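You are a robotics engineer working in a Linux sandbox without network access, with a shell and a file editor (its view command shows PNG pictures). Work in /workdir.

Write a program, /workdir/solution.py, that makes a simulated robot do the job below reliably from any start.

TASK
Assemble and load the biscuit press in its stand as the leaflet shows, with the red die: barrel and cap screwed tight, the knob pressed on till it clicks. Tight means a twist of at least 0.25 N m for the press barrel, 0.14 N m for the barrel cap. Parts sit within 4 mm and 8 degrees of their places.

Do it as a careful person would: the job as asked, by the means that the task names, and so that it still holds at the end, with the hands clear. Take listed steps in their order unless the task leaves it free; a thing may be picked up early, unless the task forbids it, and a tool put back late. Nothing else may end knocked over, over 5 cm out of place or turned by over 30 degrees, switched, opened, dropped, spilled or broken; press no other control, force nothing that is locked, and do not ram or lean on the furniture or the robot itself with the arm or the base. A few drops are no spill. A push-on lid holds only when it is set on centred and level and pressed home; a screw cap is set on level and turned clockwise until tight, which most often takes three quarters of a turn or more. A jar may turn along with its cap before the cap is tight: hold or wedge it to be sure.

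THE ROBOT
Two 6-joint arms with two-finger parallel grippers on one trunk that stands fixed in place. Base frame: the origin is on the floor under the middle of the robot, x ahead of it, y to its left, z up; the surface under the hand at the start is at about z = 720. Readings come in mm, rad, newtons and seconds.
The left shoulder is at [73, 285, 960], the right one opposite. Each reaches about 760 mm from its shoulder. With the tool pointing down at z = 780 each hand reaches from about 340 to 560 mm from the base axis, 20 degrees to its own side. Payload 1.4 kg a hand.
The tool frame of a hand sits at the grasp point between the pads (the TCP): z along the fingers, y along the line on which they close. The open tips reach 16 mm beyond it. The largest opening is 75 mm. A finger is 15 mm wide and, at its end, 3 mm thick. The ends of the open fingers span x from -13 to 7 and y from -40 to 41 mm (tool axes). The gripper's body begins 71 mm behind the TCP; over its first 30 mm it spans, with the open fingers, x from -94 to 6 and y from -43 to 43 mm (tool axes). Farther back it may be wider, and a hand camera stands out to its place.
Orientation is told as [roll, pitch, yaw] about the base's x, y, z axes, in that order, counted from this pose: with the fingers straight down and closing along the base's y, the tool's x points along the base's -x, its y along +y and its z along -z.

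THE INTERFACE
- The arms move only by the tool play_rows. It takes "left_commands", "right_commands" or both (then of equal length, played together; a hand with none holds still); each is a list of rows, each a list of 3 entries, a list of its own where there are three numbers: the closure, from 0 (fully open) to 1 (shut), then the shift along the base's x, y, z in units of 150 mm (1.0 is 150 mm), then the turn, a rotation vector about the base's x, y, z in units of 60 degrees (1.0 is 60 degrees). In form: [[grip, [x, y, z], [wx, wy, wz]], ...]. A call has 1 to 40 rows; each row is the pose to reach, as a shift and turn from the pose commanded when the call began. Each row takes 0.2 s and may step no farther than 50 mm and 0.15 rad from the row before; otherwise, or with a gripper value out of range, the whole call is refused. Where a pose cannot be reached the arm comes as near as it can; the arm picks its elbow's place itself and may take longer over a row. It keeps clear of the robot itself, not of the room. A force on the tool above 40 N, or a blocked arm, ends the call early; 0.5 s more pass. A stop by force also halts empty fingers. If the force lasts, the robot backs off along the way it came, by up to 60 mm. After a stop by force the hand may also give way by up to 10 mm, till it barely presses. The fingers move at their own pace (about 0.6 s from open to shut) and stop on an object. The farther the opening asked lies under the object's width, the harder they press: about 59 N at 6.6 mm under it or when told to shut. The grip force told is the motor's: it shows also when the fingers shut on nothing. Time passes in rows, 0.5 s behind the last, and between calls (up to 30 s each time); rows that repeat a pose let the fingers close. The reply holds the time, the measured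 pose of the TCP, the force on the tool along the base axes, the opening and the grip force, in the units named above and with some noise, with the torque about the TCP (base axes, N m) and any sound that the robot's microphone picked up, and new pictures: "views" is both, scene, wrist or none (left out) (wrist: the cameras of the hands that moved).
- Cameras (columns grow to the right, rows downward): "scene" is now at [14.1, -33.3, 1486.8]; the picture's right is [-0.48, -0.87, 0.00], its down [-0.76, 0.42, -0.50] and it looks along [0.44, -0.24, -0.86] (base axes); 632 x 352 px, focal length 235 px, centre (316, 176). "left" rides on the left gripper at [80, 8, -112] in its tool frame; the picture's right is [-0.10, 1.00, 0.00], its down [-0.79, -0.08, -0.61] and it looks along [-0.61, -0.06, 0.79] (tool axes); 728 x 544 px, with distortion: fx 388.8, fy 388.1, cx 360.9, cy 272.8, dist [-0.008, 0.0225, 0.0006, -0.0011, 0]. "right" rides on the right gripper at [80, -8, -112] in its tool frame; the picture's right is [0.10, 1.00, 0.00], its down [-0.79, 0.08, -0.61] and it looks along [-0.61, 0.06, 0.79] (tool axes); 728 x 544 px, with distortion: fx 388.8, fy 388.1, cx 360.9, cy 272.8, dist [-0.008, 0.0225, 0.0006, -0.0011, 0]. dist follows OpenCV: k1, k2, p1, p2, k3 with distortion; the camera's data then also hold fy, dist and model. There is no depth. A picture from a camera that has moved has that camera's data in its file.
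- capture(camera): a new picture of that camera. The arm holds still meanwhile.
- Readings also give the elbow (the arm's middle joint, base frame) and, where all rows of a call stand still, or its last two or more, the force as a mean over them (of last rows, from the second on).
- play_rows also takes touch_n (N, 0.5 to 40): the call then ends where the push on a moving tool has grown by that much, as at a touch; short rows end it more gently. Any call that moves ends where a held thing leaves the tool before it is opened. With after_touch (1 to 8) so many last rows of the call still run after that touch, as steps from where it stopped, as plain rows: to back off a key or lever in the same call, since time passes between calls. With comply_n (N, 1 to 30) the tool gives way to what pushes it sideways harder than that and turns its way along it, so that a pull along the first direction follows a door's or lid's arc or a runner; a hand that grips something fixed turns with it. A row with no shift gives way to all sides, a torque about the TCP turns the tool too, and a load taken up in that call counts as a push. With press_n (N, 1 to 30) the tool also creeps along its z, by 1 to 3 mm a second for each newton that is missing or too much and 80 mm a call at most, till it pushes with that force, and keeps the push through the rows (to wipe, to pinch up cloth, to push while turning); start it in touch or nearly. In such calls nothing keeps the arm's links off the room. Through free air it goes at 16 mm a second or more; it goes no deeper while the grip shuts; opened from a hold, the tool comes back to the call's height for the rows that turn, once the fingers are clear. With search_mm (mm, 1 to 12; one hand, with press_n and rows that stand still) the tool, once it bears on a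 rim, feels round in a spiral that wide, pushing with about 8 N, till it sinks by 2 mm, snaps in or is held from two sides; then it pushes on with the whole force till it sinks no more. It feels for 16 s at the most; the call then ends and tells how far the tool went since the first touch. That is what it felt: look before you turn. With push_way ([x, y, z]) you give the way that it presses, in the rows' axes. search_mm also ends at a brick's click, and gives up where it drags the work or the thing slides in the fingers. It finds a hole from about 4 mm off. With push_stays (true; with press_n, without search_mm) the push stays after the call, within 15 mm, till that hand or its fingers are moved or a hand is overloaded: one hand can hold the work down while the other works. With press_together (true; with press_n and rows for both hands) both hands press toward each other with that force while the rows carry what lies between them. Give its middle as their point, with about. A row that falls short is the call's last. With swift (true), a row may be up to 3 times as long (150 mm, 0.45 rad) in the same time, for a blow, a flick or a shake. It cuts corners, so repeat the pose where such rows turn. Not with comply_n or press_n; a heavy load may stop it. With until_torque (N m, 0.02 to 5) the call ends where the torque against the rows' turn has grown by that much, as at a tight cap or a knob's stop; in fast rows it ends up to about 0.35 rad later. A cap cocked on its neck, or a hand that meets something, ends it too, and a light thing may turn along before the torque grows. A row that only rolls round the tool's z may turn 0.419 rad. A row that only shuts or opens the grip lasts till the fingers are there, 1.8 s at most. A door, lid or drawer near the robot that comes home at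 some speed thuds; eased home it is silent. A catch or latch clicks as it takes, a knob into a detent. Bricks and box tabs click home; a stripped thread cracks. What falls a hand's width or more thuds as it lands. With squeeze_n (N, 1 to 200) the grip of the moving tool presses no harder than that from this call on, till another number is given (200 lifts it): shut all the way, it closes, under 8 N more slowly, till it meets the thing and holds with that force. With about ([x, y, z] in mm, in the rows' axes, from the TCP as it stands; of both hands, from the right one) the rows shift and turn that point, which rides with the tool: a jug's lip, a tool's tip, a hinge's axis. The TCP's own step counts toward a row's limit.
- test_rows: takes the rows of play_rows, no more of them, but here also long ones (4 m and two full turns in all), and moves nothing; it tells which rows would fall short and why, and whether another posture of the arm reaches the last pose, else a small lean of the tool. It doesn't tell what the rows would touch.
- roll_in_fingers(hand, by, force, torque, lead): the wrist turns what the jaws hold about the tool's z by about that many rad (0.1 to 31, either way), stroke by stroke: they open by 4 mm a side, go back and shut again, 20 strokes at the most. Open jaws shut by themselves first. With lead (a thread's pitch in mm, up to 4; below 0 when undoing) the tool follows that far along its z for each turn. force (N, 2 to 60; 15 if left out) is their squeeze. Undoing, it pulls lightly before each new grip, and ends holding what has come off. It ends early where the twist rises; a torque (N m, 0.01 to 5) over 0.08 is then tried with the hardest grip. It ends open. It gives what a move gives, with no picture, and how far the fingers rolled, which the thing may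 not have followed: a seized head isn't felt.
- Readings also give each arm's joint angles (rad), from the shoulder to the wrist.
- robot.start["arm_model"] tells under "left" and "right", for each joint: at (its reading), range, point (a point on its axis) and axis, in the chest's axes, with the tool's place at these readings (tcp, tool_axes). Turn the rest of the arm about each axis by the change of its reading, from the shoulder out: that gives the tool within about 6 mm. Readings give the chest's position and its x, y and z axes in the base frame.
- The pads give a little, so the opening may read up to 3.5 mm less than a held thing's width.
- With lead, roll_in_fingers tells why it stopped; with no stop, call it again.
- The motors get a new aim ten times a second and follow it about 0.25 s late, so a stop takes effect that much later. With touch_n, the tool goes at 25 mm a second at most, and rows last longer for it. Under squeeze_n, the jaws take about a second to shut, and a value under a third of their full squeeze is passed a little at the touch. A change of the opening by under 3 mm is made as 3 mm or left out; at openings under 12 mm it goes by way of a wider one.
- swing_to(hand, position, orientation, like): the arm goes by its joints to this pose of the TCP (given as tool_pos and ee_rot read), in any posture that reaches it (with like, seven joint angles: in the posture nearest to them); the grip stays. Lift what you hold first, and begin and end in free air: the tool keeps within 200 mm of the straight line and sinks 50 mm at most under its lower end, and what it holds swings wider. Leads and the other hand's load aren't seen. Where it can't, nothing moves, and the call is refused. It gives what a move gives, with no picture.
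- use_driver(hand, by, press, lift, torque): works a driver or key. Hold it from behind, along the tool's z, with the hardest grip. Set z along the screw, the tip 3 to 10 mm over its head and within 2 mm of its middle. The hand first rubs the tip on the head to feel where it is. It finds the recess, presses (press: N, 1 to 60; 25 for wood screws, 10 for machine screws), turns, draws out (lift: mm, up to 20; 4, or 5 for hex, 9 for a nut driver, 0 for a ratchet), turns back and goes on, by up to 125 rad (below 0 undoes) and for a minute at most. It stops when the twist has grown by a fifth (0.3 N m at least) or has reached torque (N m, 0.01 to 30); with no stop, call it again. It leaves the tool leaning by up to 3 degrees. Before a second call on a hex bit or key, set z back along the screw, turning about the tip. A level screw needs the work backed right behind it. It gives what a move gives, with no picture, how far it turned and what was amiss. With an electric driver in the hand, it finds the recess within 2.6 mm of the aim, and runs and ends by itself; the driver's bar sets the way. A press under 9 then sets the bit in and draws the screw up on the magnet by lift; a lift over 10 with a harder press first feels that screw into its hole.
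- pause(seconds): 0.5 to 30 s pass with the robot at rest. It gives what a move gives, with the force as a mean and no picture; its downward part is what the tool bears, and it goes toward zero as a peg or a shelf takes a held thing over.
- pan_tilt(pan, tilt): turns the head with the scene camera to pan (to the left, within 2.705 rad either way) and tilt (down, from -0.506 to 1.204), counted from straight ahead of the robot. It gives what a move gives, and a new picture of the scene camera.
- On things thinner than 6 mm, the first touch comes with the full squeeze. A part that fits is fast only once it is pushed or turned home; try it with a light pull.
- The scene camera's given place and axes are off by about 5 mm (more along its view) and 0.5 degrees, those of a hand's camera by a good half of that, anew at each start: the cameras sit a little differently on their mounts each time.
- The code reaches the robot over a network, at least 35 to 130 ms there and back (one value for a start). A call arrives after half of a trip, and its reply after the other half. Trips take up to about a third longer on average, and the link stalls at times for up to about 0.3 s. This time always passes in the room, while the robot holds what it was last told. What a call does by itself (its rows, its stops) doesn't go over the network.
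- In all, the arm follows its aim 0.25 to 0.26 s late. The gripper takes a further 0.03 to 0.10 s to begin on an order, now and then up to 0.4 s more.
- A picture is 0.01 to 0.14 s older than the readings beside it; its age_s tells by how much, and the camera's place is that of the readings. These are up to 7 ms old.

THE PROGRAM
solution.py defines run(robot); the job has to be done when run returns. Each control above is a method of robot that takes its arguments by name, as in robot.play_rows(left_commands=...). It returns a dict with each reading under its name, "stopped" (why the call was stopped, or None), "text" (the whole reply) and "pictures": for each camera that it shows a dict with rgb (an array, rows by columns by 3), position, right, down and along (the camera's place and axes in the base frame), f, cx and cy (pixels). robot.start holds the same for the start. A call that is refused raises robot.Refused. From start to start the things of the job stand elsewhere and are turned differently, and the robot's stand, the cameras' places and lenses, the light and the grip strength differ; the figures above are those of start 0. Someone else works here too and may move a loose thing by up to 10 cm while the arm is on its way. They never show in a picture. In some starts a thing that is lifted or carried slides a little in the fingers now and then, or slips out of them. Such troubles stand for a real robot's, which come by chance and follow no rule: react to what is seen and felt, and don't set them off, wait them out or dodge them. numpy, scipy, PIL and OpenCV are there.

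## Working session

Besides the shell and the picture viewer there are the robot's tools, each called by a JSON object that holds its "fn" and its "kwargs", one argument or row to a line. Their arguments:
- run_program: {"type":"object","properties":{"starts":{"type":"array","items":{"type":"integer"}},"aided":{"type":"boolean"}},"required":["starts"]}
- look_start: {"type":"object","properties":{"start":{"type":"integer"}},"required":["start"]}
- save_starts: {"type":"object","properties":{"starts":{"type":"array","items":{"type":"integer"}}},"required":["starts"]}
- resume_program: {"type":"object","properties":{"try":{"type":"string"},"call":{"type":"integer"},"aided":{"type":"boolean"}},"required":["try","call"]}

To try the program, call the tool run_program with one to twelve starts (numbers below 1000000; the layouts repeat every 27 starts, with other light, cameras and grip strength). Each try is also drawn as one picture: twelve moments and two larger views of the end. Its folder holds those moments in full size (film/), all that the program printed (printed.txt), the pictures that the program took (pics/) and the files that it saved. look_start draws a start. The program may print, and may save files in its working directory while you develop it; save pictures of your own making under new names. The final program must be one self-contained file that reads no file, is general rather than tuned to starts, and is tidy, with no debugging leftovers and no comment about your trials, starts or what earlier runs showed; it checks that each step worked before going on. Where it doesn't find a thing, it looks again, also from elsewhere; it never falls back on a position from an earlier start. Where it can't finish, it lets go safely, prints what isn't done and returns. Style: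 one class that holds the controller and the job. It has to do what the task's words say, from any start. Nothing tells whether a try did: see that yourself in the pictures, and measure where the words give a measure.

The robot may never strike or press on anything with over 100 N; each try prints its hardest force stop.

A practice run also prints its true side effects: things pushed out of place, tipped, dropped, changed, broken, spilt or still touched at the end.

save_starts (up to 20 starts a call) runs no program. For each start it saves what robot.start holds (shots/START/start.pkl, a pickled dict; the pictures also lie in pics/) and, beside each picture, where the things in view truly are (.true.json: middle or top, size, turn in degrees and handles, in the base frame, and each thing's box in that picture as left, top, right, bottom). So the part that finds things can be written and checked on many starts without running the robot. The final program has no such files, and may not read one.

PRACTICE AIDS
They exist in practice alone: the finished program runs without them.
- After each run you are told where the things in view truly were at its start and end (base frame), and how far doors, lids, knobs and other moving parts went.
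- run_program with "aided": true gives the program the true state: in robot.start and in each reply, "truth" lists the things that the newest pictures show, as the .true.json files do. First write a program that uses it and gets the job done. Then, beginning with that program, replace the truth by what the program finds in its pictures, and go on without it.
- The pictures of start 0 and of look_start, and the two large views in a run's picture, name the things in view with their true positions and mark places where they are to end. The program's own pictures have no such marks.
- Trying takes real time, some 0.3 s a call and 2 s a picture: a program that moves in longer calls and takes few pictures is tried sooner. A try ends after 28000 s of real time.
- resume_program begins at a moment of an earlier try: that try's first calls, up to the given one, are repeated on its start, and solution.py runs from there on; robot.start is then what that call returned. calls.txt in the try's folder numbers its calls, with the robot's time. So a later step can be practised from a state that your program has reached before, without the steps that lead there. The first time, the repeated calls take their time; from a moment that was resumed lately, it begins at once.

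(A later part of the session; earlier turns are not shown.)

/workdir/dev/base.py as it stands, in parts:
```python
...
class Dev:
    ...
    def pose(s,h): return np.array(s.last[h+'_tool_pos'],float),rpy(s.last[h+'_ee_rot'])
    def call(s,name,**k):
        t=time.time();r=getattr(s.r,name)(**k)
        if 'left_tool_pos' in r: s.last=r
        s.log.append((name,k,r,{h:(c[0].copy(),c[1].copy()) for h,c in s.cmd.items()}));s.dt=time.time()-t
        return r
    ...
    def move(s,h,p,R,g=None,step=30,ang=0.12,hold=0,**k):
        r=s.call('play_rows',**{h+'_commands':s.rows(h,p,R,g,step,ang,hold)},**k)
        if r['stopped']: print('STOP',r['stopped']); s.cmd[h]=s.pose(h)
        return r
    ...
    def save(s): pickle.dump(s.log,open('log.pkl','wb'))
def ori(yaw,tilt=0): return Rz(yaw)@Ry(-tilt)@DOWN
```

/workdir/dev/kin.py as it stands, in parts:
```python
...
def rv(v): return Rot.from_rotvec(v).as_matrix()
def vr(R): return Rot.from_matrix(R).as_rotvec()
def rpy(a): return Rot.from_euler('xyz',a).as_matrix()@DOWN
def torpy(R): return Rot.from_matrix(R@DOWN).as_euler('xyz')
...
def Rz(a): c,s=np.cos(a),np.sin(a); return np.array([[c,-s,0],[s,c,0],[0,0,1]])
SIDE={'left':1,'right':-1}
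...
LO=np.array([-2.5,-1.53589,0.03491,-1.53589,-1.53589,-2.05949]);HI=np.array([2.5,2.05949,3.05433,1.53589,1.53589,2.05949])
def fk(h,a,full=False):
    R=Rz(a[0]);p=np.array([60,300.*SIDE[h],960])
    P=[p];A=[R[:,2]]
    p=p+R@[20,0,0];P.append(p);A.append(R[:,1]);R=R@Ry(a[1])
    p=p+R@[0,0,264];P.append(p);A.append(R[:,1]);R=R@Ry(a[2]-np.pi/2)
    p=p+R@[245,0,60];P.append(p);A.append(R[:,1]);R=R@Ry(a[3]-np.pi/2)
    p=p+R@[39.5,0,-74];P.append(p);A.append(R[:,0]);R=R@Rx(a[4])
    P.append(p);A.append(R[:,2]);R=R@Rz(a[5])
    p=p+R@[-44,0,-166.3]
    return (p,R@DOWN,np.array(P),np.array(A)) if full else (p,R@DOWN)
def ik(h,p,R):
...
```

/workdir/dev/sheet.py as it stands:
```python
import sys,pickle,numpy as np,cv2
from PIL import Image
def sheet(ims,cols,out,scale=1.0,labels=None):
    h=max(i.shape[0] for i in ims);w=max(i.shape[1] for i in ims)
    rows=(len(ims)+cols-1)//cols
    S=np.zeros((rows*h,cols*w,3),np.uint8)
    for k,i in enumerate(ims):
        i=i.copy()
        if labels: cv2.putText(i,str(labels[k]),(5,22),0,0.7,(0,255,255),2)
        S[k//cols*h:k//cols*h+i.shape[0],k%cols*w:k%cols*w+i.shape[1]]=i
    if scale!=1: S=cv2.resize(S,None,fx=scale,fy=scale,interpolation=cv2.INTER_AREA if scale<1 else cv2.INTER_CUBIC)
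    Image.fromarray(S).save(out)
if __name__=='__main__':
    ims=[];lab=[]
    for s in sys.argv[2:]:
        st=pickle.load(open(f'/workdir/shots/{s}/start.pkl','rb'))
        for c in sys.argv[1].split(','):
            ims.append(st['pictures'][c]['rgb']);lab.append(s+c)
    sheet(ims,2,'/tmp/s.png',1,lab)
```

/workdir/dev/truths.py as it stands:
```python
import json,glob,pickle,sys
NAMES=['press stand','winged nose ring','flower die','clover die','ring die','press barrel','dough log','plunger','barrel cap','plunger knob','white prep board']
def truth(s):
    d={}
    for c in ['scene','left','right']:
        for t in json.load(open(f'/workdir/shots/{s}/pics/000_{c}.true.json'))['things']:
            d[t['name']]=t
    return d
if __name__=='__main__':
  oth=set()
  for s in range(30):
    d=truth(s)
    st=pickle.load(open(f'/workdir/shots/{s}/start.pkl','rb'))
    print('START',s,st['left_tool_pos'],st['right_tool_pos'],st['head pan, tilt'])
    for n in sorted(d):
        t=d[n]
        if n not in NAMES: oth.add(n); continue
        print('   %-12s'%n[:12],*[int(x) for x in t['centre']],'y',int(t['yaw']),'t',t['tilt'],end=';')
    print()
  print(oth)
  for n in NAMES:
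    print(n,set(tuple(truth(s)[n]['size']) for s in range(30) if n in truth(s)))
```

```bash
cd /workdir; sed -i 's/\[39.5,0,-74\]/[0,0,-74]/g' dev/kin.py; ls runs/004_start18 runs/004_start18/pics | head -30; cut -c1-190 runs/004_start18/printed.txt | head -60; head -5 runs/004_start18/calls.txt | cut -c1-200
```

```text
runs/004_start18:
calls.txt
film
film.png
log.pkl
pics
printed.txt
solution.py

runs/004_start18/pics:
000_left.json
000_left.png
000_right.json
000_right.png
000_scene.json
000_scene.png
005_right.json
005_right.png
006_right.json
006_right.png
007_right.json
007_right.png
009_right.json
009_right.png
013_right.json
013_right.png
014_right.json
014_right.png
018_right.json
018_right.png
dict_keys(['press stand', 'winged nose ring', 'flower die', 'dough log', 'plunger', 'press barrel', 'barrel cap', 'plunger knob', 'white prep board', 'clover die', 'ring die']) ['Refused', '
press stand right t 6.9 p [463.1 -87.5 819.3] err [-31.5 -22.   11.3] [-0.17  0.36 -6.18] F [2.3, 1.3, 0.1] M [0.02, 0.03, 0.01] w 74.9 0.1 real 2.5
press stand right t 9.3 p [ 464.7 -104.   818. ] err [-31.38 -22.99  10.  ] [-0.23  0.21 -5.55] F [2.5, 2.0, -0.1] M [-0.01, 0.04, -0.04] w 74.9 0.0 real 2.7
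press stand right t 13.1 p [452.3 -80.4 819.4] err [-30.15 -24.64  11.4 ] [-0.03  0.44 -6.18] F [-2.8, -2.3, 0.2] M [-0.02, 0.02, -0.02] w 74.9 0.0 real 3.7
press stand right t 15.5 p [436.7 -81.1 818.8] err [-30.29 -23.42  10.8 ] [-0.16  0.56 -6.35] F [1.1, 0.7, -1.3] M [0.0, 0.01, -0.02] w 74.9 0.0 real 2.4
press stand right t 21.4 p [466.1 -82.9 796.7] err [-37.3  -22.15  13.7 ] [ 0.38 -0.57 10.84] F [1.9, 1.0, 0.4] M [-0.02, 0.02, -0.02] w 74.9 0.1 real 2.2
press stand right t 24.3 p [435.5 -69.7 794.3] err [-37.79 -24.47  11.3 ] [0.25 0.76 9.93] F [1.7, 1.7, -0.2] M [-0.02, 0.03, -0.02] w 74.9 0.1 real 2.9
plunger knob right t 30.6 p [ 338.1 -274.   798.7] err [-38.63 -26.26  14.7 ] [ 0.12 -0.92 10.51] F [-1.1, -1.5, 1.0] M [0.0, 0.01, 0.0] w 74.9 0.1 real 2.5
plunger knob right t 33.6 p [ 321.6 -256.1  795.9] err [-39.52 -24.67  11.9 ] [ 0.45  0.35 10.29] F [-1.3, -0.4, 0.0] M [0.03, 0.01, 0.01] w 74.9 0.1 real 2.8
plunger knob right t 39.7 p [ 321.3 -275.8  792.3] err [-35.7 -24.8  13.3] [-5.46 -1.89  8.6 ] F [0.5, 0.3, 1.0] M [-0.01, 0.0, -0.02] w 74.9 0.1 real 2.3
dough log right t 44.2 p [ 439.1 -312.9  840.7] err [-36.9  -22.12  15.7 ] [ 0.26 -0.78 10.88] F [-0.1, 0.3, 0.0] M [0.03, -0.01, 0.01] w 74.9 0.1 real 1.9
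plunger right t 47.6 p [ 513.3 -365.4  839.2] err [-35.66 -23.55  18.2 ] [-2.24 -0.77 10.32] F [0.1, -0.6, 0.8] M [0.01, -0.03, -0.01] w 74.9 0.1 real 1.9
plunger right t 50.6 p [ 504.8 -356.6  831.3] err [-38.61 -24.58  10.3 ] [-0.28 -1.7  10.1 ] F [0.5, 0.0, 0.1] M [0.01, -0.02, 0.02] w 74.9 0.1 real 3.0
plunger right t 55.9 p [ 505.9 -365.9  837.7] err [-33.1 -24.9  21.7] [-6.02 -1.38  8.84] F [-0.2, 0.2, 2.2] M [-0.19, 0.1, -0.05] w 74.9 0.1 real 2.1
winged nose ring left t 62.9 p [453.6 353.5 781.7] err [1.94 2.32 2.7 ] [-0.1  -0.13  0.06] F [-0.4, -0.4, -0.7] M [0.0, 0.02, 0.01] w 74.9 0.1 real 2.2
winged nose ring left t 65.3 p [434.5 376.3 776.2] err [-1.42 -1.76 -2.8 ] [-0.03  0.81 -0.29] F [1.2, -1.0, -0.2] M [-0.05, 0.03, 0.02] w 74.9 0.1 real 2.7
winged nose ring left t 69.1 p [441.9 321.1 776.1] err [-1.45 -0.06 -2.9 ] [-0.03  0.61  0.18] F [0.6, 0.0, -0.4] M [-0.05, -0.01, 0.04] w 74.9 0.1 real 3.5
winged nose ring left t 74.6 p [414.2 345.5 782.9] err [ 2.2 -0.5  3.9] [-0.06 -0.24 -0.35] F [-0.2, -0.6, 0.7] M [0.01, 0.03, -0.03] w 74.9 0.1 real 2.4
flower die left t 79.6 p [411.5 205.9 766.3] err [0.88 0.3  2.3 ] [ 0.33 -0.33  0.17] F [-0.5, 0.2, 0.4] M [-0.01, -0.01, 0.0] w 74.9 0.0 real 2.3
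flower die left t 84.5 p [375.7 215.1 776. ] err [ 3.7 -0.9  2. ] [-0.03 -0.47 -0.11] F [0.3, -0.1, 1.0] M [0.0, 0.0, 0.01] w 74.9 0.0 real 2.4
barrel cap left t 89.4 p [400.5 112.3 777.5] err [ 1.49 -0.35  3.5 ] [ 0.22 -0.32  0.11] F [0.8, 0.3, 0.4] M [-0.01, 0.01, 0.0] w 74.9 0.1 real 2.4
barrel cap left t 94.3 p [365.8 130.6 777.4] err [ 1.8 -1.4  3.4] [-0.06 -0.1   0.34] F [-0.2, 0.2, 1.1] M [-0.01, 0.05, -0.01] w 74.9 0.1 real 3.0
press barrel left t 99.0 p [486.9  91.6 811.2] err [-14.13   3.25  -2.8 ] [-1.08 -1.7  -0.49] F [-2.2, 2.0, -0.5] M [0.01, -0.02, 0.0] w 74.9 0.0 real 2.3
press barrel left t 101.4 p [488.4 107.8 809.6] err [-13.37   3.89  -4.4 ] [ 1.01 -1.95 -0.66] F [2.1, -1.1, -0.9] M [-0.04, 0.05, -0.01] w 74.9 0.0 real 2.6
press barrel left t 105.2 p [477.8  83.7 810.3] err [-11.55   5.66  -3.7 ] [-2.26 -0.46  0.25] F [1.7, -1.2, -0.3] M [0.02, -0.01, 0.06] w 74.9 0.1 real 3.5
press barrel left t 110.2 p [476.9 118.9 810.4] err [-14.22   3.62  -3.6 ] [ 2.64 -0.56 -0.53] F [2.6, -0.1, 0.4] M [-0.02, 0.02, -0.02] w 74.9 0.0 real 4.4
 left t 111.3 p [419.8 120.4 852. ] err [-11.32   5.12  -2.  ] [ 2.56 -0.45 -0.19] F [4.3, -0.8, -0.2] M [0.01, 0.02, -0.02] w 74.9 0.1 real 0.8
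step0 1 left t 112.1 p [419.6 120.6 851.7] err [-12.52   5.32  -2.3 ] [ 2.56 -0.45 -0.19] F [0.6, -0.6, 0.0] M [0.01, 0.05, -0.01] w 74.9 0.1 real 0.5
step0 1 left t 112.9 p [419.9 120.9 851.6] err [-13.22   5.62  -2.4 ] [ 2.56 -0.45 -0.19] F [-1.4, -1.0, -0.2] M [-0.01, 0.01, -0.04] w 74.9 0.1 real 0.5
step0 1 left t 113.6 p [422.3 119.7 853.4] err [-11.82   4.42  -0.6 ] [ 2.42 -0.9  -0.26] F [-1.4, 0.1, 1.1] M [-0.01, 0.0, 0.0] w 74.9 0.0 real 0.6
step0 1 left t 114.4 p [423.1 119.8 854.1] err [-12.02   4.52   0.1 ] [ 2.4  -0.95 -0.26] F [-0.7, 0.5, 0.0] M [0.01, 0.01, -0.02] w 74.9 0.0 real 0.6
step0 1 left t 115.1 p [425.2 119.1 855.2] err [-10.92   3.82   1.2 ] [ 2.24 -1.31 -0.15] F [0.5, -0.6, -0.7] M [-0.01, 0.01, 0.02] w 74.9 0.0 real 0.5
step0 1 left t 115.9 p [425.2 119.  855.2] err [-11.92   3.72   1.2 ] [ 2.24 -1.31 -0.15] F [-0.8, 0.8, 1.2] M [-0.02, 0.01, -0.03] w 74.9 0.0 real 0.5
step0 -1 left t 116.7 p [424.7 119.  854.7] err [-11.42   3.72   0.7 ] [ 2.28 -1.21 -0.26] F [0.9, 0.3, -0.4] M [-0.03, 0.03, -0.02] w 74.9 0.0 real 0.5
step0 -1 left t 117.4 p [423.  118.9 854.2] err [-12.12   3.62   0.2 ] [ 2.41 -1.08 -0.26] F [1.7, 0.5, -1.2] M [-0.02, -0.01, -0.07] w 74.9 0.0 real 0.7
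step0 -1 left t 118.2 p [422.  119.5 852.5] err [-12.12   4.22  -1.5 ] [ 2.42 -0.9  -0.26] F [0.6, 1.1, -0.4] M [0.01, 0.06, 0.0] w 74.9 0.0 real 0.5
step0 -1 left t 118.9 p [422.  119.6 852.5] err [-11.12   4.32  -1.5 ] [ 2.42 -0.9  -0.26] F [0.4, -1.1, 0.5] M [0.0, 0.05, 0.03] w 74.9 0.1 real 0.5
step0 -1 left t 119.7 p [419.7 120.1 850.6] err [-12.42   4.82  -3.4 ] [ 2.56 -0.58 -0.25] F [1.3, -0.3, -0.2] M [-0.01, 0.01, -0.04] w 74.9 0.1 real 0.5
step0 -1 left t 120.5 p [419.4 120.  850.8] err [-11.72   4.72  -3.2 ] [ 2.56 -0.58 -0.25] F [2.9, -0.5, 0.2] M [-0.03, -0.02, -0.06] w 74.9 0.0 real 0.5
step0 -1 left t 121.2 p [418.1 119.3 850.8] err [-12.02   4.02  -3.2 ] [ 2.56 -0.58 -0.25] F [1.3, 0.2, -1.0] M [0.02, -0.01, -0.01] w 74.9 0.1 real 0.5
step0 -1 left t 122.0 p [417.1 120.  851.4] err [-12.02   4.72  -2.6 ] [ 2.56 -0.58 -0.13] F [5.5, -2.4, 0.2] M [0.01, 0.03, 0.01] w 74.9 0.0 real 0.5
step1 1 left t 122.7 p [416.2 119.9 851. ] err [-12.92   3.62  -3.  ] [ 2.59 -0.53 -0.19] F [0.8, -0.2, -0.1] M [-0.01, 0.01, 0.01] w 74.9 0.0 real 0.5
step1 1 left t 123.5 p [414.6 120.6 850.5] err [-14.52   3.32  -3.5 ] [ 2.63 -0.3  -0.24] F [-2.9, 1.0, 0.2] M [0.0, -0.04, 0.0] w 74.9 0.0 real 0.5
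step1 1 left t 124.2 p [415.4 121.3 850.7] err [-13.72   3.02  -3.3 ] [ 2.59 -0.53 -0.13] F [0.1, -0.1, -0.1] M [-0.05, 0.01, 0.0] w 74.9 0.1 real 0.7
step1 1 left t 125.0 p [415.8 122.  850.6] err [-13.32   2.72  -3.4 ] [ 2.59 -0.53 -0.13] F [1.0, 0.2, 0.1] M [-0.02, -0.02, -0.01] w 74.9 0.1 real 0.5
step1 1 left t 125.8 p [415.6 123.3 850.7] err [-13.52   3.02  -3.3 ] [ 2.59 -0.52 -0.02] F [0.0, -0.2, -0.3] M [-0.02, 0.01, 0.03] w 74.9 0.2 real 0.5
step1 1 left t 126.5 p [415.6 125.  850.6] err [-13.52   3.72  -3.4 ] [ 2.59 -0.52 -0.02] F [1.0, -0.3, -1.0] M [0.01, 0.0, 0.03] w 74.9 0.1 real 0.5
step1 -1 left t 127.3 p [414.8 123.6 850.3] err [-14.32   3.32  -3.7 ] [ 2.63 -0.42 -0.25] F [-1.3, 0.7, -0.4] M [-0.01, 0.01, 0.02] w 74.9 0.0 real 0.5
step1 -1 left t 128.1 p [415.1 123.6 850.5] err [-14.02   4.32  -3.5 ] [ 2.59 -0.53 -0.25] F [-0.8, -0.5, -0.1] M [-0.02, -0.01, -0.01] w 74.9 0.1 real 0.6
step1 -1 left t 128.8 p [415.2 122.9 850.4] err [-13.92   4.62  -3.6 ] [ 2.59 -0.53 -0.25] F [0.2, 0.1, -0.2] M [-0.01, 0.02, -0.01] w 74.9 0.1 real 0.5
step1 -1 left t 129.6 p [415.3 122.9 850.5] err [-13.82   5.62  -3.5 ] [ 2.56 -0.58 -0.25] F [-0.6, 0.4, -0.3] M [0.01, 0.04, -0.02] w 74.9 0.0 real 0.5
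step1 -1 left t 130.4 p [415.1 121.7 850.3] err [-14.02   5.42  -3.7 ] [ 2.56 -0.58 -0.25] F [0.1, 1.1, -0.2] M [-0.04, 0.04, -0.05] w 74.9 0.0 real 0.6
step1 -1 left t 131.1 p [415.5 119.4 851.5] err [-13.62   4.12  -2.5 ] [ 2.42 -0.9  -0.26] F [-1.1, 0.4, 0.6] M [-0.05, -0.02, 0.01] w 74.9 0.0 real 0.6
step1 -1 left t 131.9 p [415.  118.1 851.6] err [-14.12   3.82  -2.4 ] [ 2.47 -0.79 -0.25] F [-0.3, 0.1, -0.6] M [-0.02, 0.04, 0.0] w 74.9 0.0 real 0.5
step1 -1 left t 132.7 p [417.4 116.7 853.7] err [-11.72   3.42  -0.3 ] [ 2.28 -1.21 -0.21] F [-0.4, 0.9, -0.6] M [-0.04, -0.02, -0.02] w 74.9 0.0 real 0.5
step2 1 left t 133.5 p [417.5 117.  854. ] err [-11.62   3.72  -1.  ] [ 2.28 -1.21 -0.21] F [0.1, -0.2, -0.4] M [-0.04, 0.0, -0.04] w 74.9 0.0 real 0.5
step2 1 left t 134.2 p [416.9 116.7 854.2] err [-12.22   3.42  -1.8 ] [ 2.31 -1.16 -0.21] F [1.2, -0.4, -0.5] M [-0.04, -0.03, -0.04] w 74.9 0.1 real 0.5
step2 1 left t 135.0 p [417.  117.3 854.1] err [-12.12   4.02  -2.9 ] [ 2.31 -1.15 -0.15] F [0.0, -0.6, -0.2] M [-0.01, 0.04, 0.02] w 74.9 0.0 real 0.5
step2 1 left t 135.7 p [416.9 117.6 855.5] err [-12.22   4.32  -2.5 ] [ 2.4  -0.95 -0.14] F [-2.8, 1.2, -1.1] M [-0.02, -0.07, 0.05] w 74.9 0.1 real 0.5
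step2 1 left t 136.5 p [417.8 117.3 855.5] err [-11.32   4.02  -3.5 ] [ 2.36 -1.18 -0.15] F [-0.7, -0.3, -2.0] M [-0.03, -0.03, 0.0] w 74.9 0.2 real 0.5
1 2.8 s play_rows
2 3.5 s play_rows
3 5.3 s play_rows
4 6.9 s play_rows
5 9.3 s play_rows
```

```bash
cd /workdir; cat > dev/logs.py <<'E'
import pickle,glob,sys,numpy as np
sys.path.insert(0,'/workdir/dev')
from sheet import sheet
def rundir(n): return glob.glob(f'/workdir/runs/{int(n):03d}_*')[0]
def load(n): return pickle.load(open(rundir(n)+'/log.pkl','rb'))
def pics(L):
    out=[]
    for i,(name,k,r,c) in enumerate(L):
        for cam,p in (r.get('pictures') or {}).items(): out.append((i,cam,p,r))
    return out
E
python3 - <<'E'
import sys;sys.path.insert(0,'dev')
from logs import *
P=pics(load(4))[3:]
print([(p[0],p[1]) for p in P])
sheet([p[2]['rgb'][:420] for p in P[:8]],2,'/tmp/s.png',1,[p[0] for p in P[:8]])
sheet([p[2]['rgb'][:420] for p in P[8:16]],2,'/tmp/s2.png',1,[p[0] for p in P[8:16]])
sheet([p[2]['rgb'][:420] for p in P[16:]],2,'/tmp/s3.png',1,[p[0] for p in P[16:]])
E
```

```text
[(4, 'right'), (5, 'right'), (6, 'right'), (7, 'right'), (10, 'right'), (11, 'right'), (14, 'right'), (15, 'right'), (18, 'right'), (21, 'right'), (24, 'right'), (25, 'right'), (28, 'right'), (32, 'left'), (33, 'left'), (34, 'left'), (37, 'left'), (40, 'left'), (43, 'left'), (46, 'left'), (49, 'left'), (52, 'left'), (53, 'left'), (54, 'left'), (55, 'left')]
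```

View /tmp/s.png

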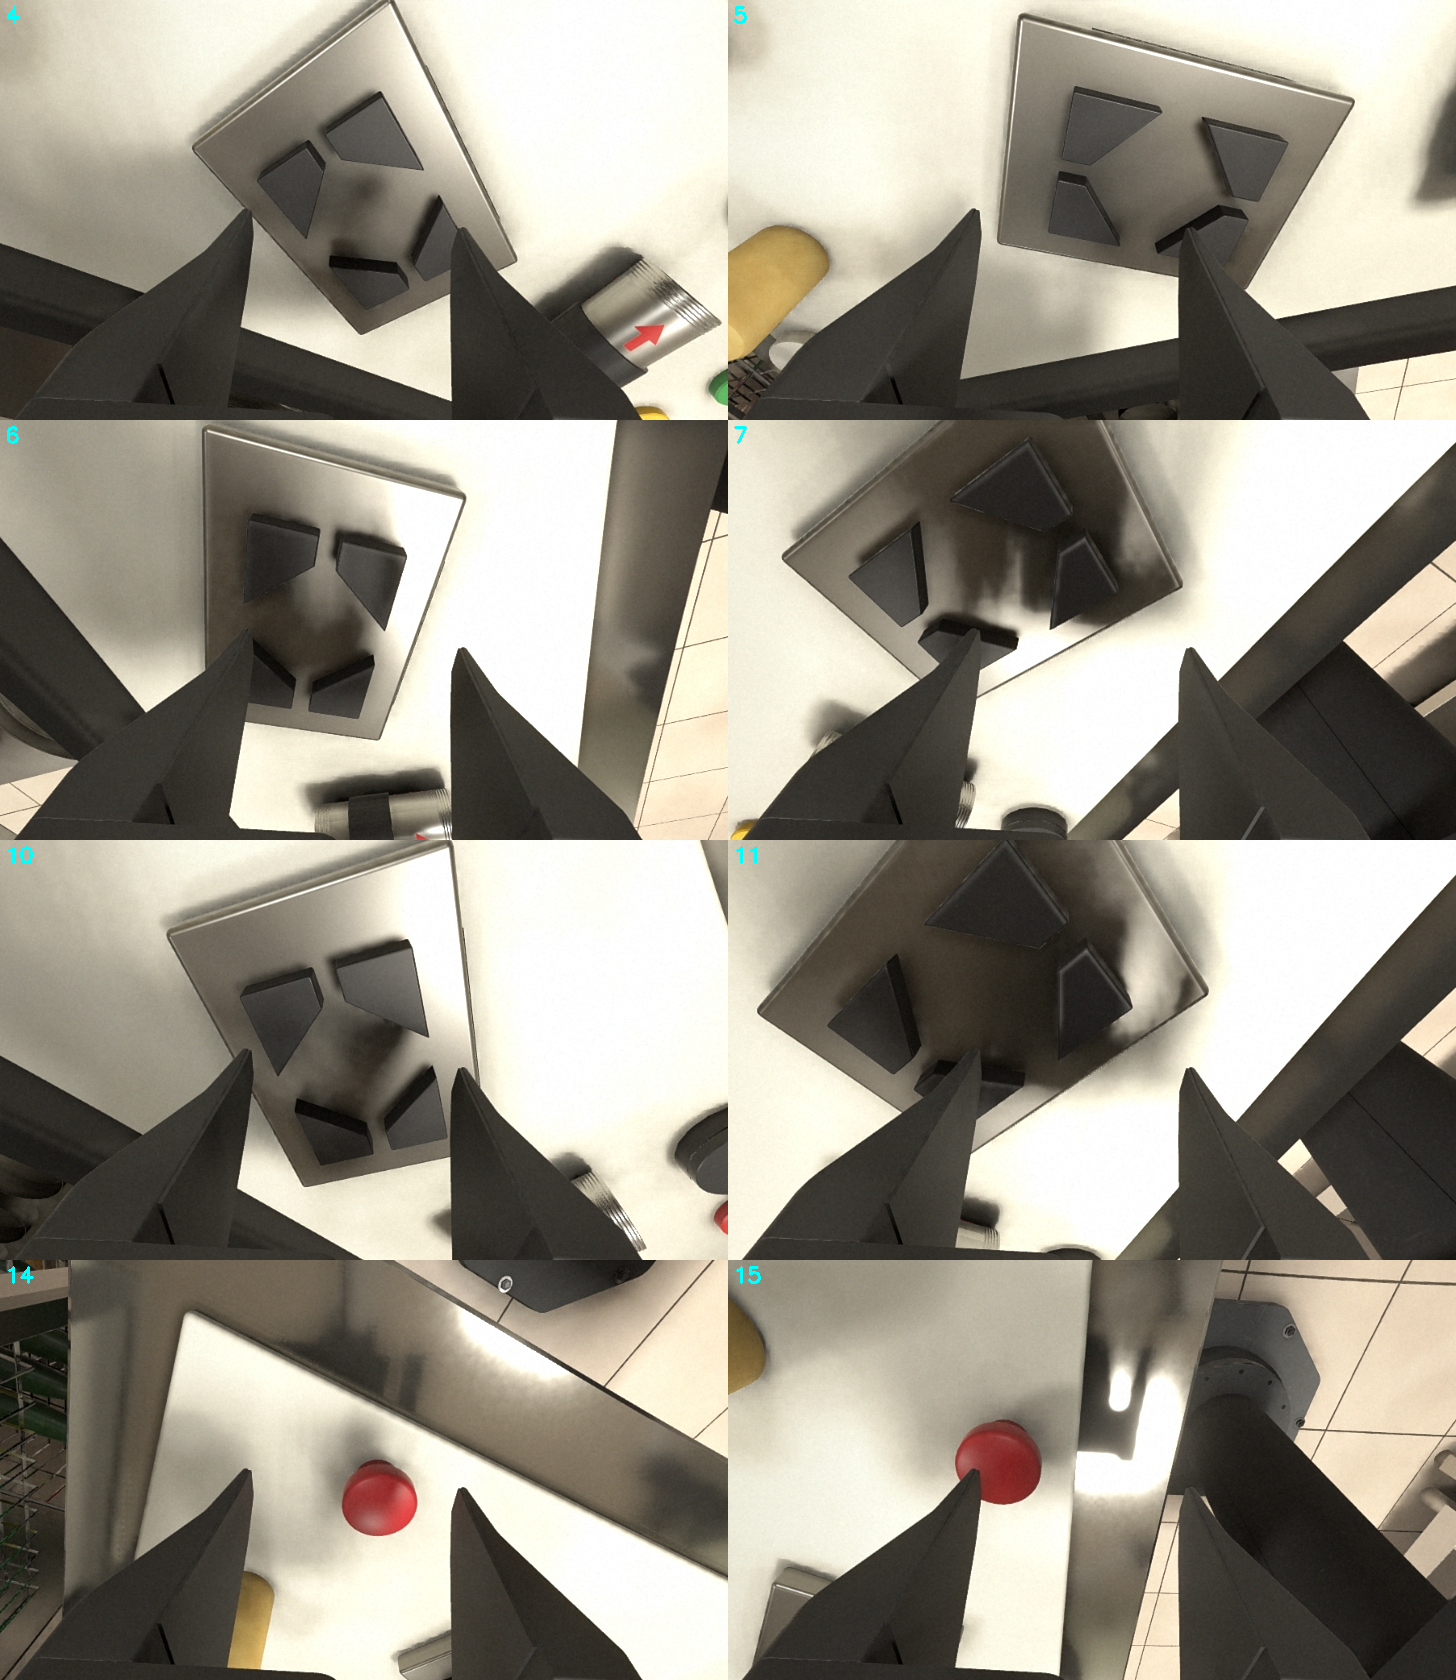

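View /tmp/s2.png

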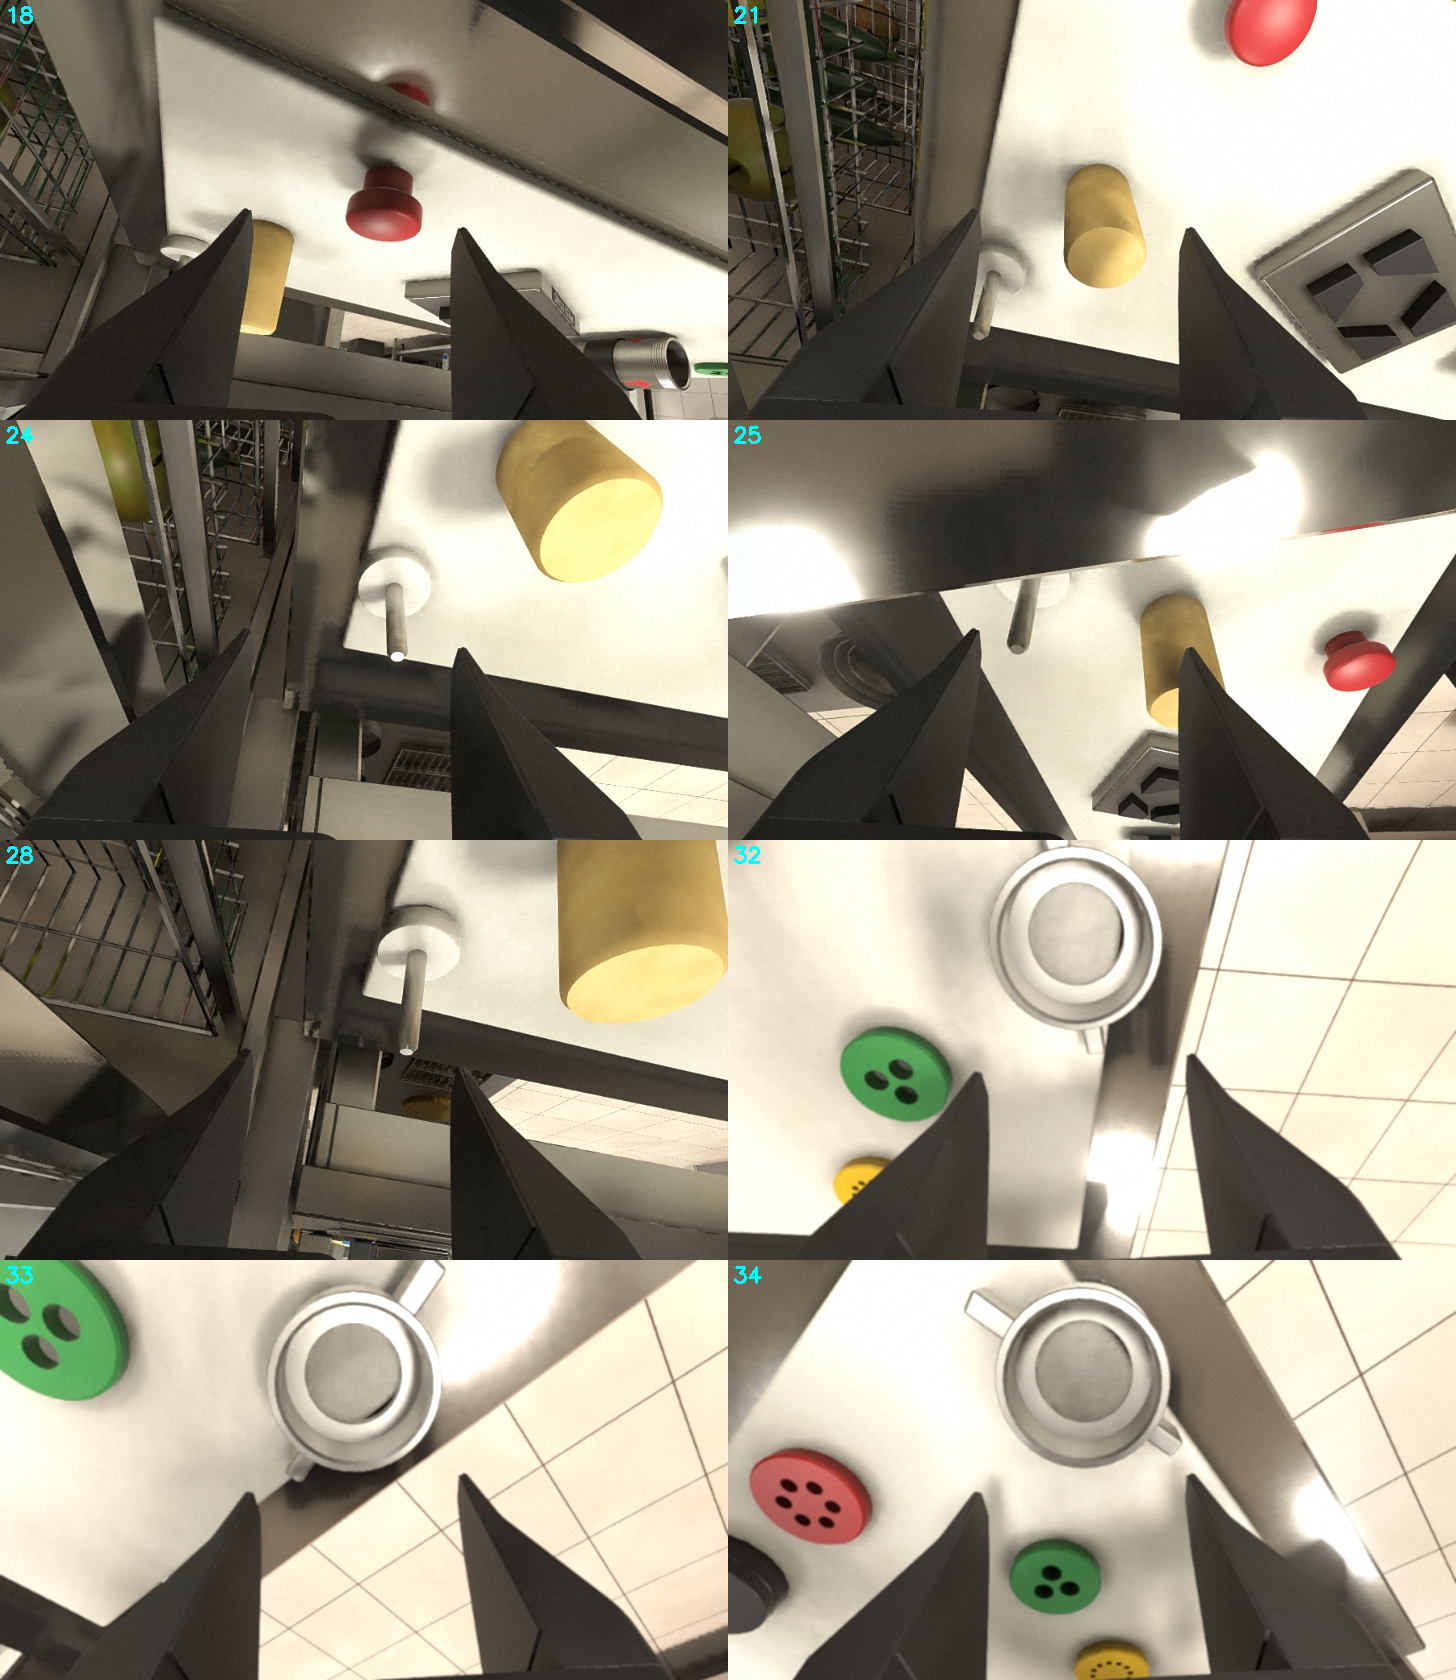

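View /tmp/s3.png

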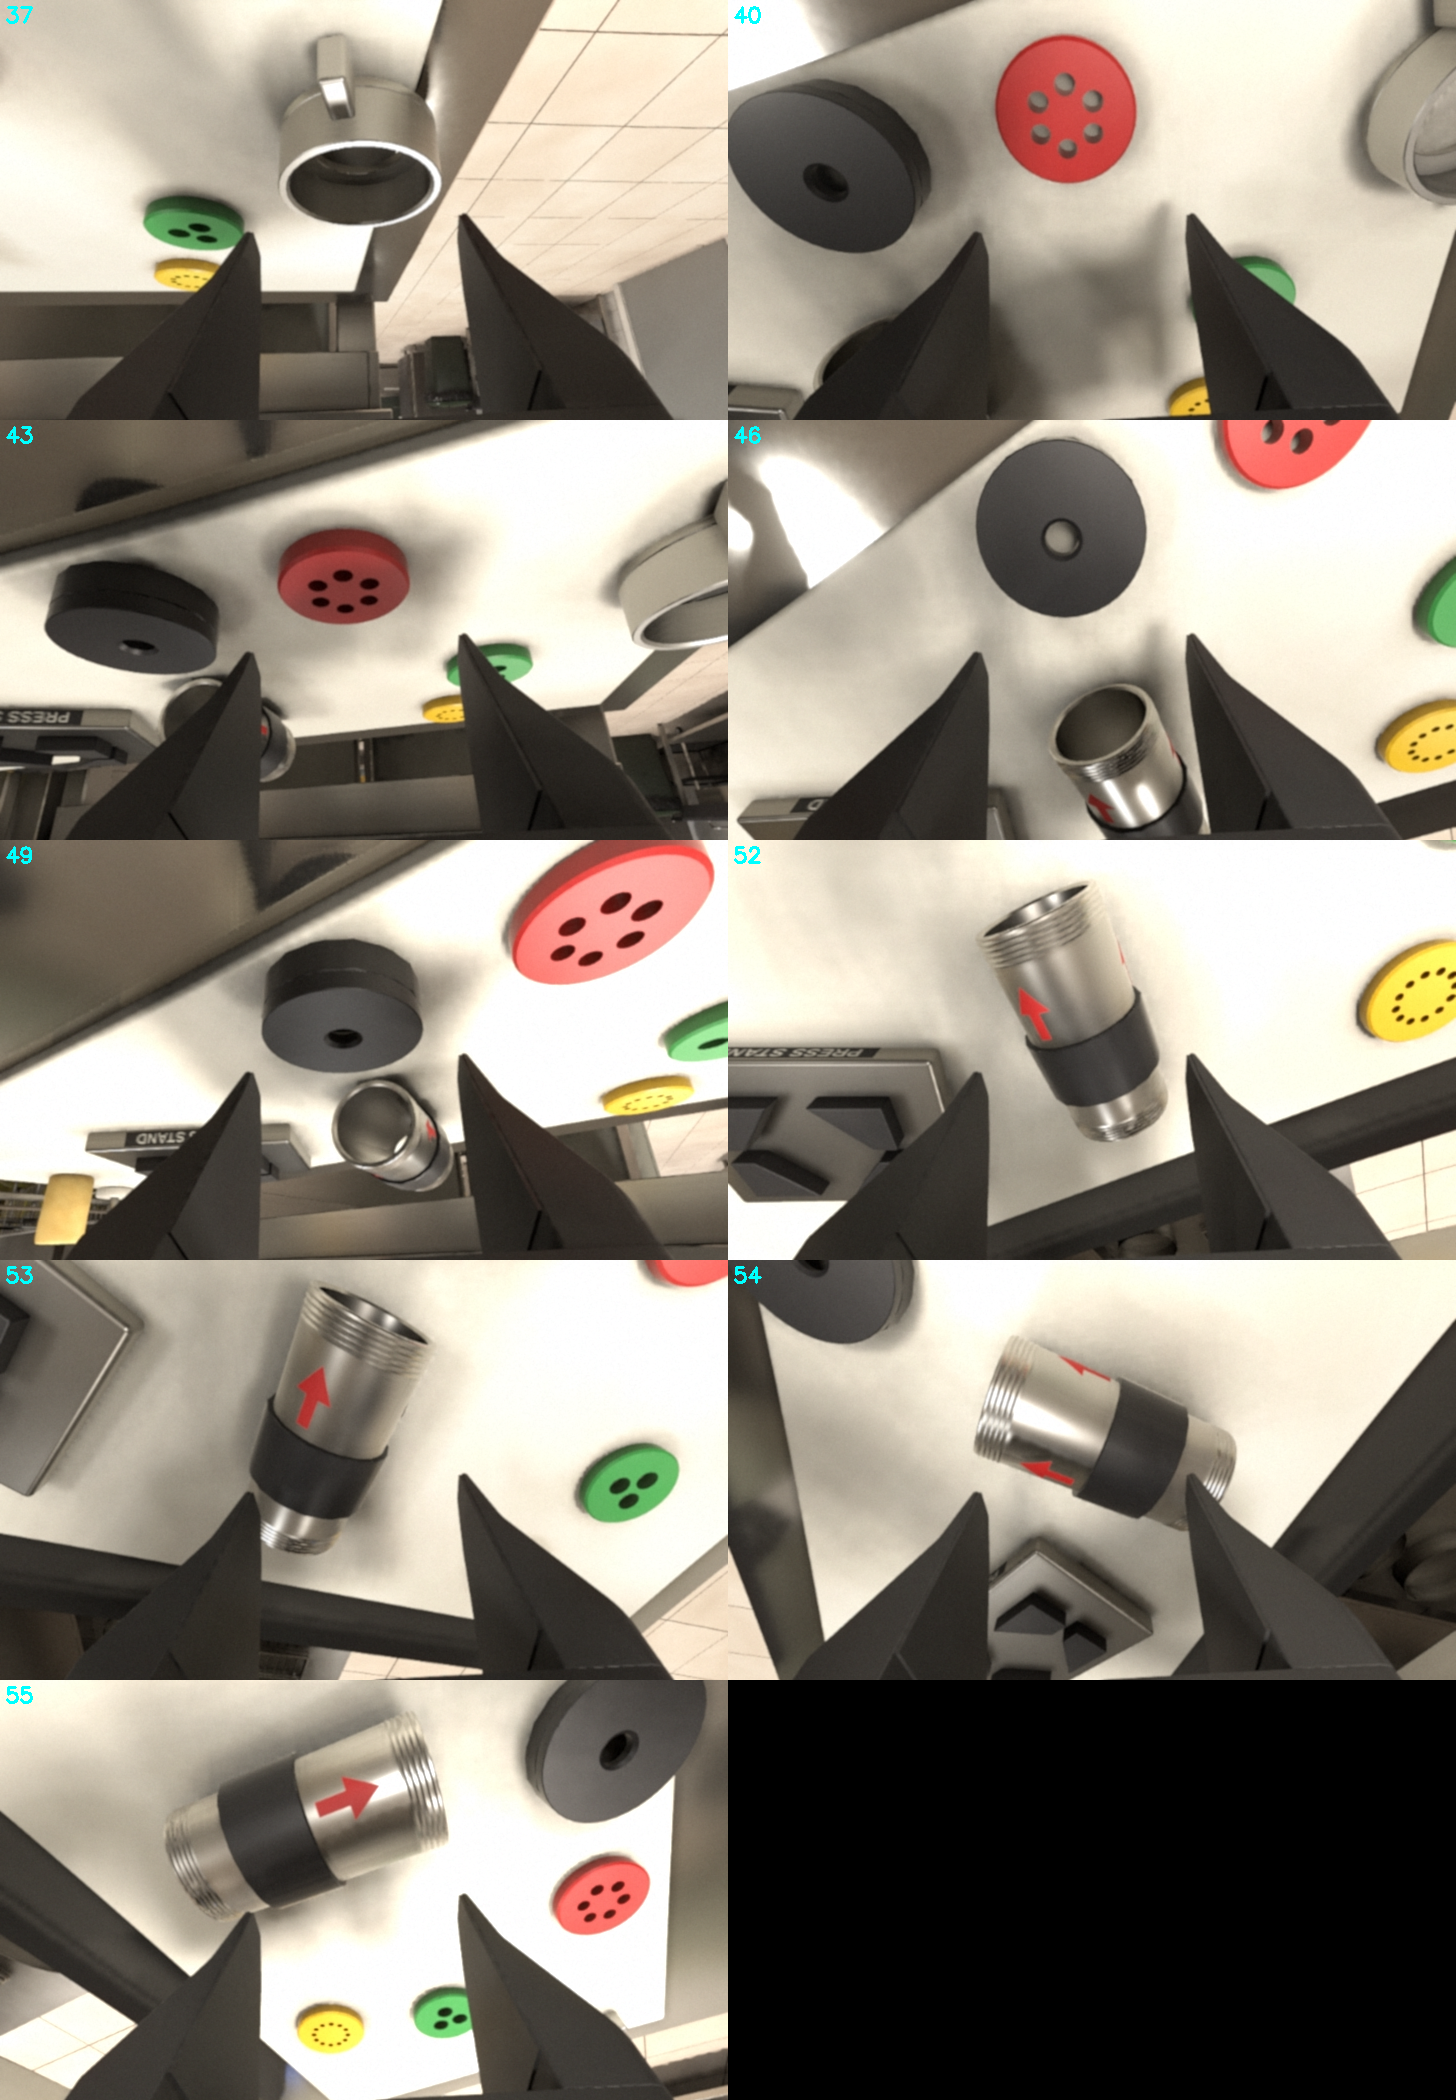

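```bash
cd /workdir; cat >> dev/base.py <<'E'
def ok(h,p,R,m=0.03):
    a=ik(h,np.array(p,float),R)
    return a is not None and (a>LO+m).all() and (a<HI-m).all()
def jmove(d,h,p,R,g=None,hold=1,**k):
    "joint-space move"
    p=np.array(p,float);assert ok(h,p,R),('unreach',h,p,ik(h,p,R))
    p0,R0=d.cmd[h];a0=ik(h,p0,R0);a1=ik(h,p,R)
    if g is not None:d.g[h]=g
    n=1
    while True:
        P=[fk(h,a0+(a1-a0)*i/n) for i in range(n+1)]
        if all(np.linalg.norm(P[i+1][0]-P[i][0])<35 and np.linalg.norm(vr(P[i+1][1]@P[i][1].T))<0.12 for i in range(n)):break
        n+=1
    rows=[[float(d.g[h]),((q-p0)/150).tolist(),(vr(Q@R0.T)/(np.pi/3)).tolist()] for q,Q in P[1:]+[P[-1]]*hold]
    d.cmd[h]=(p,R);r=d.call('play_rows',**{h+'_commands':rows},**k)
    if r['stopped']: print('STOP',r['stopped']); d.cmd[h]=d.pose(h)
    return r
def azim(h,c): return np.arctan2(c[1]-300*SIDE[h],c[0]-60)
E
cat > solution.py <<'E'
import sys
sys.path.insert(0,'/workdir/dev')
from base import *
def run(robot):
    d=Dev(robot)
    try:
        T={t['name']:t for t in robot.start['truth']}
        print([a for a in dir(robot) if not a.startswith('_')])
        jmove(d,'right',[300,-330,950],ori(-0.1))
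        jmove(d,'left',[560,170,1150],ori(-0.15,0.65),views='wrist')
        jmove(d,'left',[660,200,1120],ori(-0.1,0.7),views='wrist')
        jmove(d,'left',[660,90,1120],ori(-0.1,0.7),views='wrist')
        jmove(d,'left',[380,250,950],ori(-0.15))
        def show(h,name,z,yaw=None,sq=20,tilt=0,w=None):
            o='left' if h=='right' else 'right';s=SIDE[h]
            c=np.array(T[name]['centre']);az=azim(h,c) if yaw is None else yaw
            R=ori(az,tilt);p=np.array([c[0],c[1],z])
            jmove(d,h,p+[0,0,120],R,g=0)
            d.move(h,p+[0,0,30],R,views='wrist',hold=1)
            d.move(h,p,R,step=10,hold=1,views='wrist');d.show(h,name+' down')
            r=d.move(h,p,R,g=1,hold=6,squeeze_n=sq,views='wrist');d.show(h,name+' grip');print(r['text'][-300:] if name=='barrel cap' else '')
            d.move(h,p+[0,0,120],R,hold=3,views='wrist');d.show(h,name+' up')
            P=np.array([430,70*s,930.])
            jmove(d,h,P,ori(-0.6*s,tilt))
            for dz,ti in [(0,0.95),(-55,1.2)]:
                Ro=ori(1.1*s,ti);C=P+Rz(1.1*s)@[-215,0,dz]
                jmove(d,o,C-Ro@[80,0,-111],Ro,g=0,views='wrist')
            jmove(d,h,P+[-30,0,0],ori(0.6*s,tilt));d.call('capture',camera=o)
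            jmove(d,o,[300,-330*s,950],ori(0))
            jmove(d,h,p+[0,0,120],R)
            d.move(h,p+[0,0,20],R)
            d.move(h,p,R,step=5);d.move(h,p,R,g=0,hold=4)
            d.move(h,p+[0,0,150],R)
        show('left','winged nose ring',752,yaw=np.radians(14))
        show('left','barrel cap',750)
        show('left','flower die',748)
        jmove(d,'left',[300,330,950],ori(0))
        show('right','plunger knob',757)
        show('right','plunger',790,tilt=0.25)
    finally: d.save()
E
```

```text
(no output)
```

{"fn": "run_program", "kwargs": {
  "starts": [18],
  "aided": true
}}

```text
start 18: the program crashed; ended at 2 s after 1 calls; force stops 0; side effects: none; picture: runs/005_start18/film.png
truly, at the start (base frame, mm): press stand middle [477.0, -75.0, 744.0], turned -120.0 degrees; winged nose ring middle [412.0, 346.0, 742.0], turned -166.0 degrees; flower die middle [372.0, 216.0, 734.0], turned 43.0 degrees; dough log middle [466.0, -291.0, 765.0], turned -77.0 degrees; plunger middle [539.0, -341.0, 763.0], turned -82.0 degrees; press barrel middle [483.0, 97.0, 757.0], turned 173.0 degrees; barrel cap middle [364.0, 132.0, 739.0], turned 94.0 degrees; plunger knob middle [357.0, -251.0, 744.0], turned 128.0 degrees; white prep board middle [468.0, 2.0, 725.0], turned -91.0 degrees; clover die middle [479.0, 266.0, 734.0], turned -91.0 degrees; ring die middle [559.0, 240.0, 734.0], turned -91.0 degrees
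truly, at the end (base frame, mm): press stand middle [477.0, -75.0, 744.0], turned -120.0 degrees; winged nose ring middle [412.0, 346.0, 742.0], turned -166.0 degrees; flower die middle [372.0, 216.0, 734.0], turned 43.0 degrees; dough log middle [466.0, -291.0, 765.0], turned -77.0 degrees; plunger middle [539.0, -341.0, 763.0], turned -82.0 degrees; press barrel middle [483.0, 97.0, 757.0], turned 173.0 degrees; barrel cap middle [364.0, 132.0, 739.0], turned 94.0 degrees; plunger knob middle [357.0, -251.0, 744.0], turned 128.0 degrees; sugared doughnut middle [478.0, -569.0, 888.0]; white prep board middle [468.0, 2.0, 725.0], turned -91.0 degrees; cooking apple middle [421.0, -524.0, 666.0], turned -8.0 degrees; sugared doughnut middle [570.0, -571.0, 888.0]; clover die middle [479.0, 266.0, 734.0], turned -91.0 degrees; doughnut tray middle [525.0, -630.0, 878.0], turned -90.0 degrees; sugared doughnut middle [480.0, -688.0, 888.0]; cooking apple middle [535.0, -517.0, 666.0], turned 2.0 degrees
['Refused', 'start']
Traceback (most recent call last):
  File "solution.py", line 10, in run
    jmove(d,'left',[560,170,1150],ori(-0.15,0.65),views='wrist')
    ~~~~~^^^^^^^^^^^^^^^^^^^^^^^^^^^^^^^^^^^^^^^^^^^^^^^^^^^^^^^
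  File "/workdir/dev/base.py", line 35, in jmove
    p=np.array(p,float);assert ok(h,p,R),('unreach',h,p,ik(h,p,R))
                               ~~^^^^^^^
AssertionError: ('unreach', 'left', array([ 560.,  170., 1150.]), None)
```

```bash
cd /workdir; cat > dev/fake.py <<'E'
import sys,pickle,json,runpy,os
sys.path.insert(0,'/workdir/dev')
from kin import *
from truths import truth
class Fake:
    class Refused(Exception):pass
    def __init__(s,n):
        s.start=pickle.load(open(f'/workdir/shots/{n}/start.pkl','rb'));s.start['truth']=list(truth(n).values());s.st=dict(s.start);s.st['pictures']={}
    def play_rows(s,**k):
        for h in SIDE:
            rows=k.get(h+'_commands')
            if rows:
                assert len(rows)<=40
                g,d,w=rows[-1];p=np.array(s.st[h+'_tool_pos'])+np.array(d)*150;R=rv(np.array(w)*np.pi/3)@rpy(s.st[h+'_ee_rot'])
                a=ik(h,p,R)
                if a is None or (a<LO).any() or (a>HI).any(): print('!!!!UNREACH',h,p,a)
                s.st=dict(s.st);s.st[h+'_tool_pos']=p;s.st[h+'_ee_rot']=torpy(R)
        return s.st
    def __getattr__(s,n): return lambda **k:s.st
os.chdir('/tmp');runpy.run_path('/workdir/solution.py')['run'](Fake(int(sys.argv[1])))
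E
sed -i 's/\[560,170,1150\],ori(-0.15,0.65)/[560,170,1080],ori(-0.15,0.9)/; s/\[660,200,1120\],ori(-0.1,0.7)/[650,150,1080],ori(-0.1,1.0)/; s/\[660,90,1120\],ori(-0.1,0.7)/[650,60,1080],ori(-0.1,1.0)/' solution.py; python3 dev/fake.py 18 2>&1 | grep -E 'UNREACH|Error'
```

```text
AssertionError: ('unreach', 'left', array([ 650.,   60., 1080.]), None)
```

```bash
cd /workdir; sed -i 's/\[650,60,1080\],ori(-0.1,1.0)/[640,70,1070],ori(-0.2,1.05)/' solution.py; python3 dev/fake.py 18 2>&1 | grep -E 'UNREACH|Error'
```

```text
AssertionError: ('unreach', 'left', array([430.,  70., 930.]), array([-0.56,  0.94,  0.65,  1.55, -0.  , -0.04]))
```

```bash
cd /workdir; sed -i 's/P=np.array(\[430,70\*s,930.\])/P=np.array([420,80*s,900.])/' solution.py; python3 dev/fake.py 18 2>&1 | grep -E 'UNREACH|Error'
```

```text
(no output)
```

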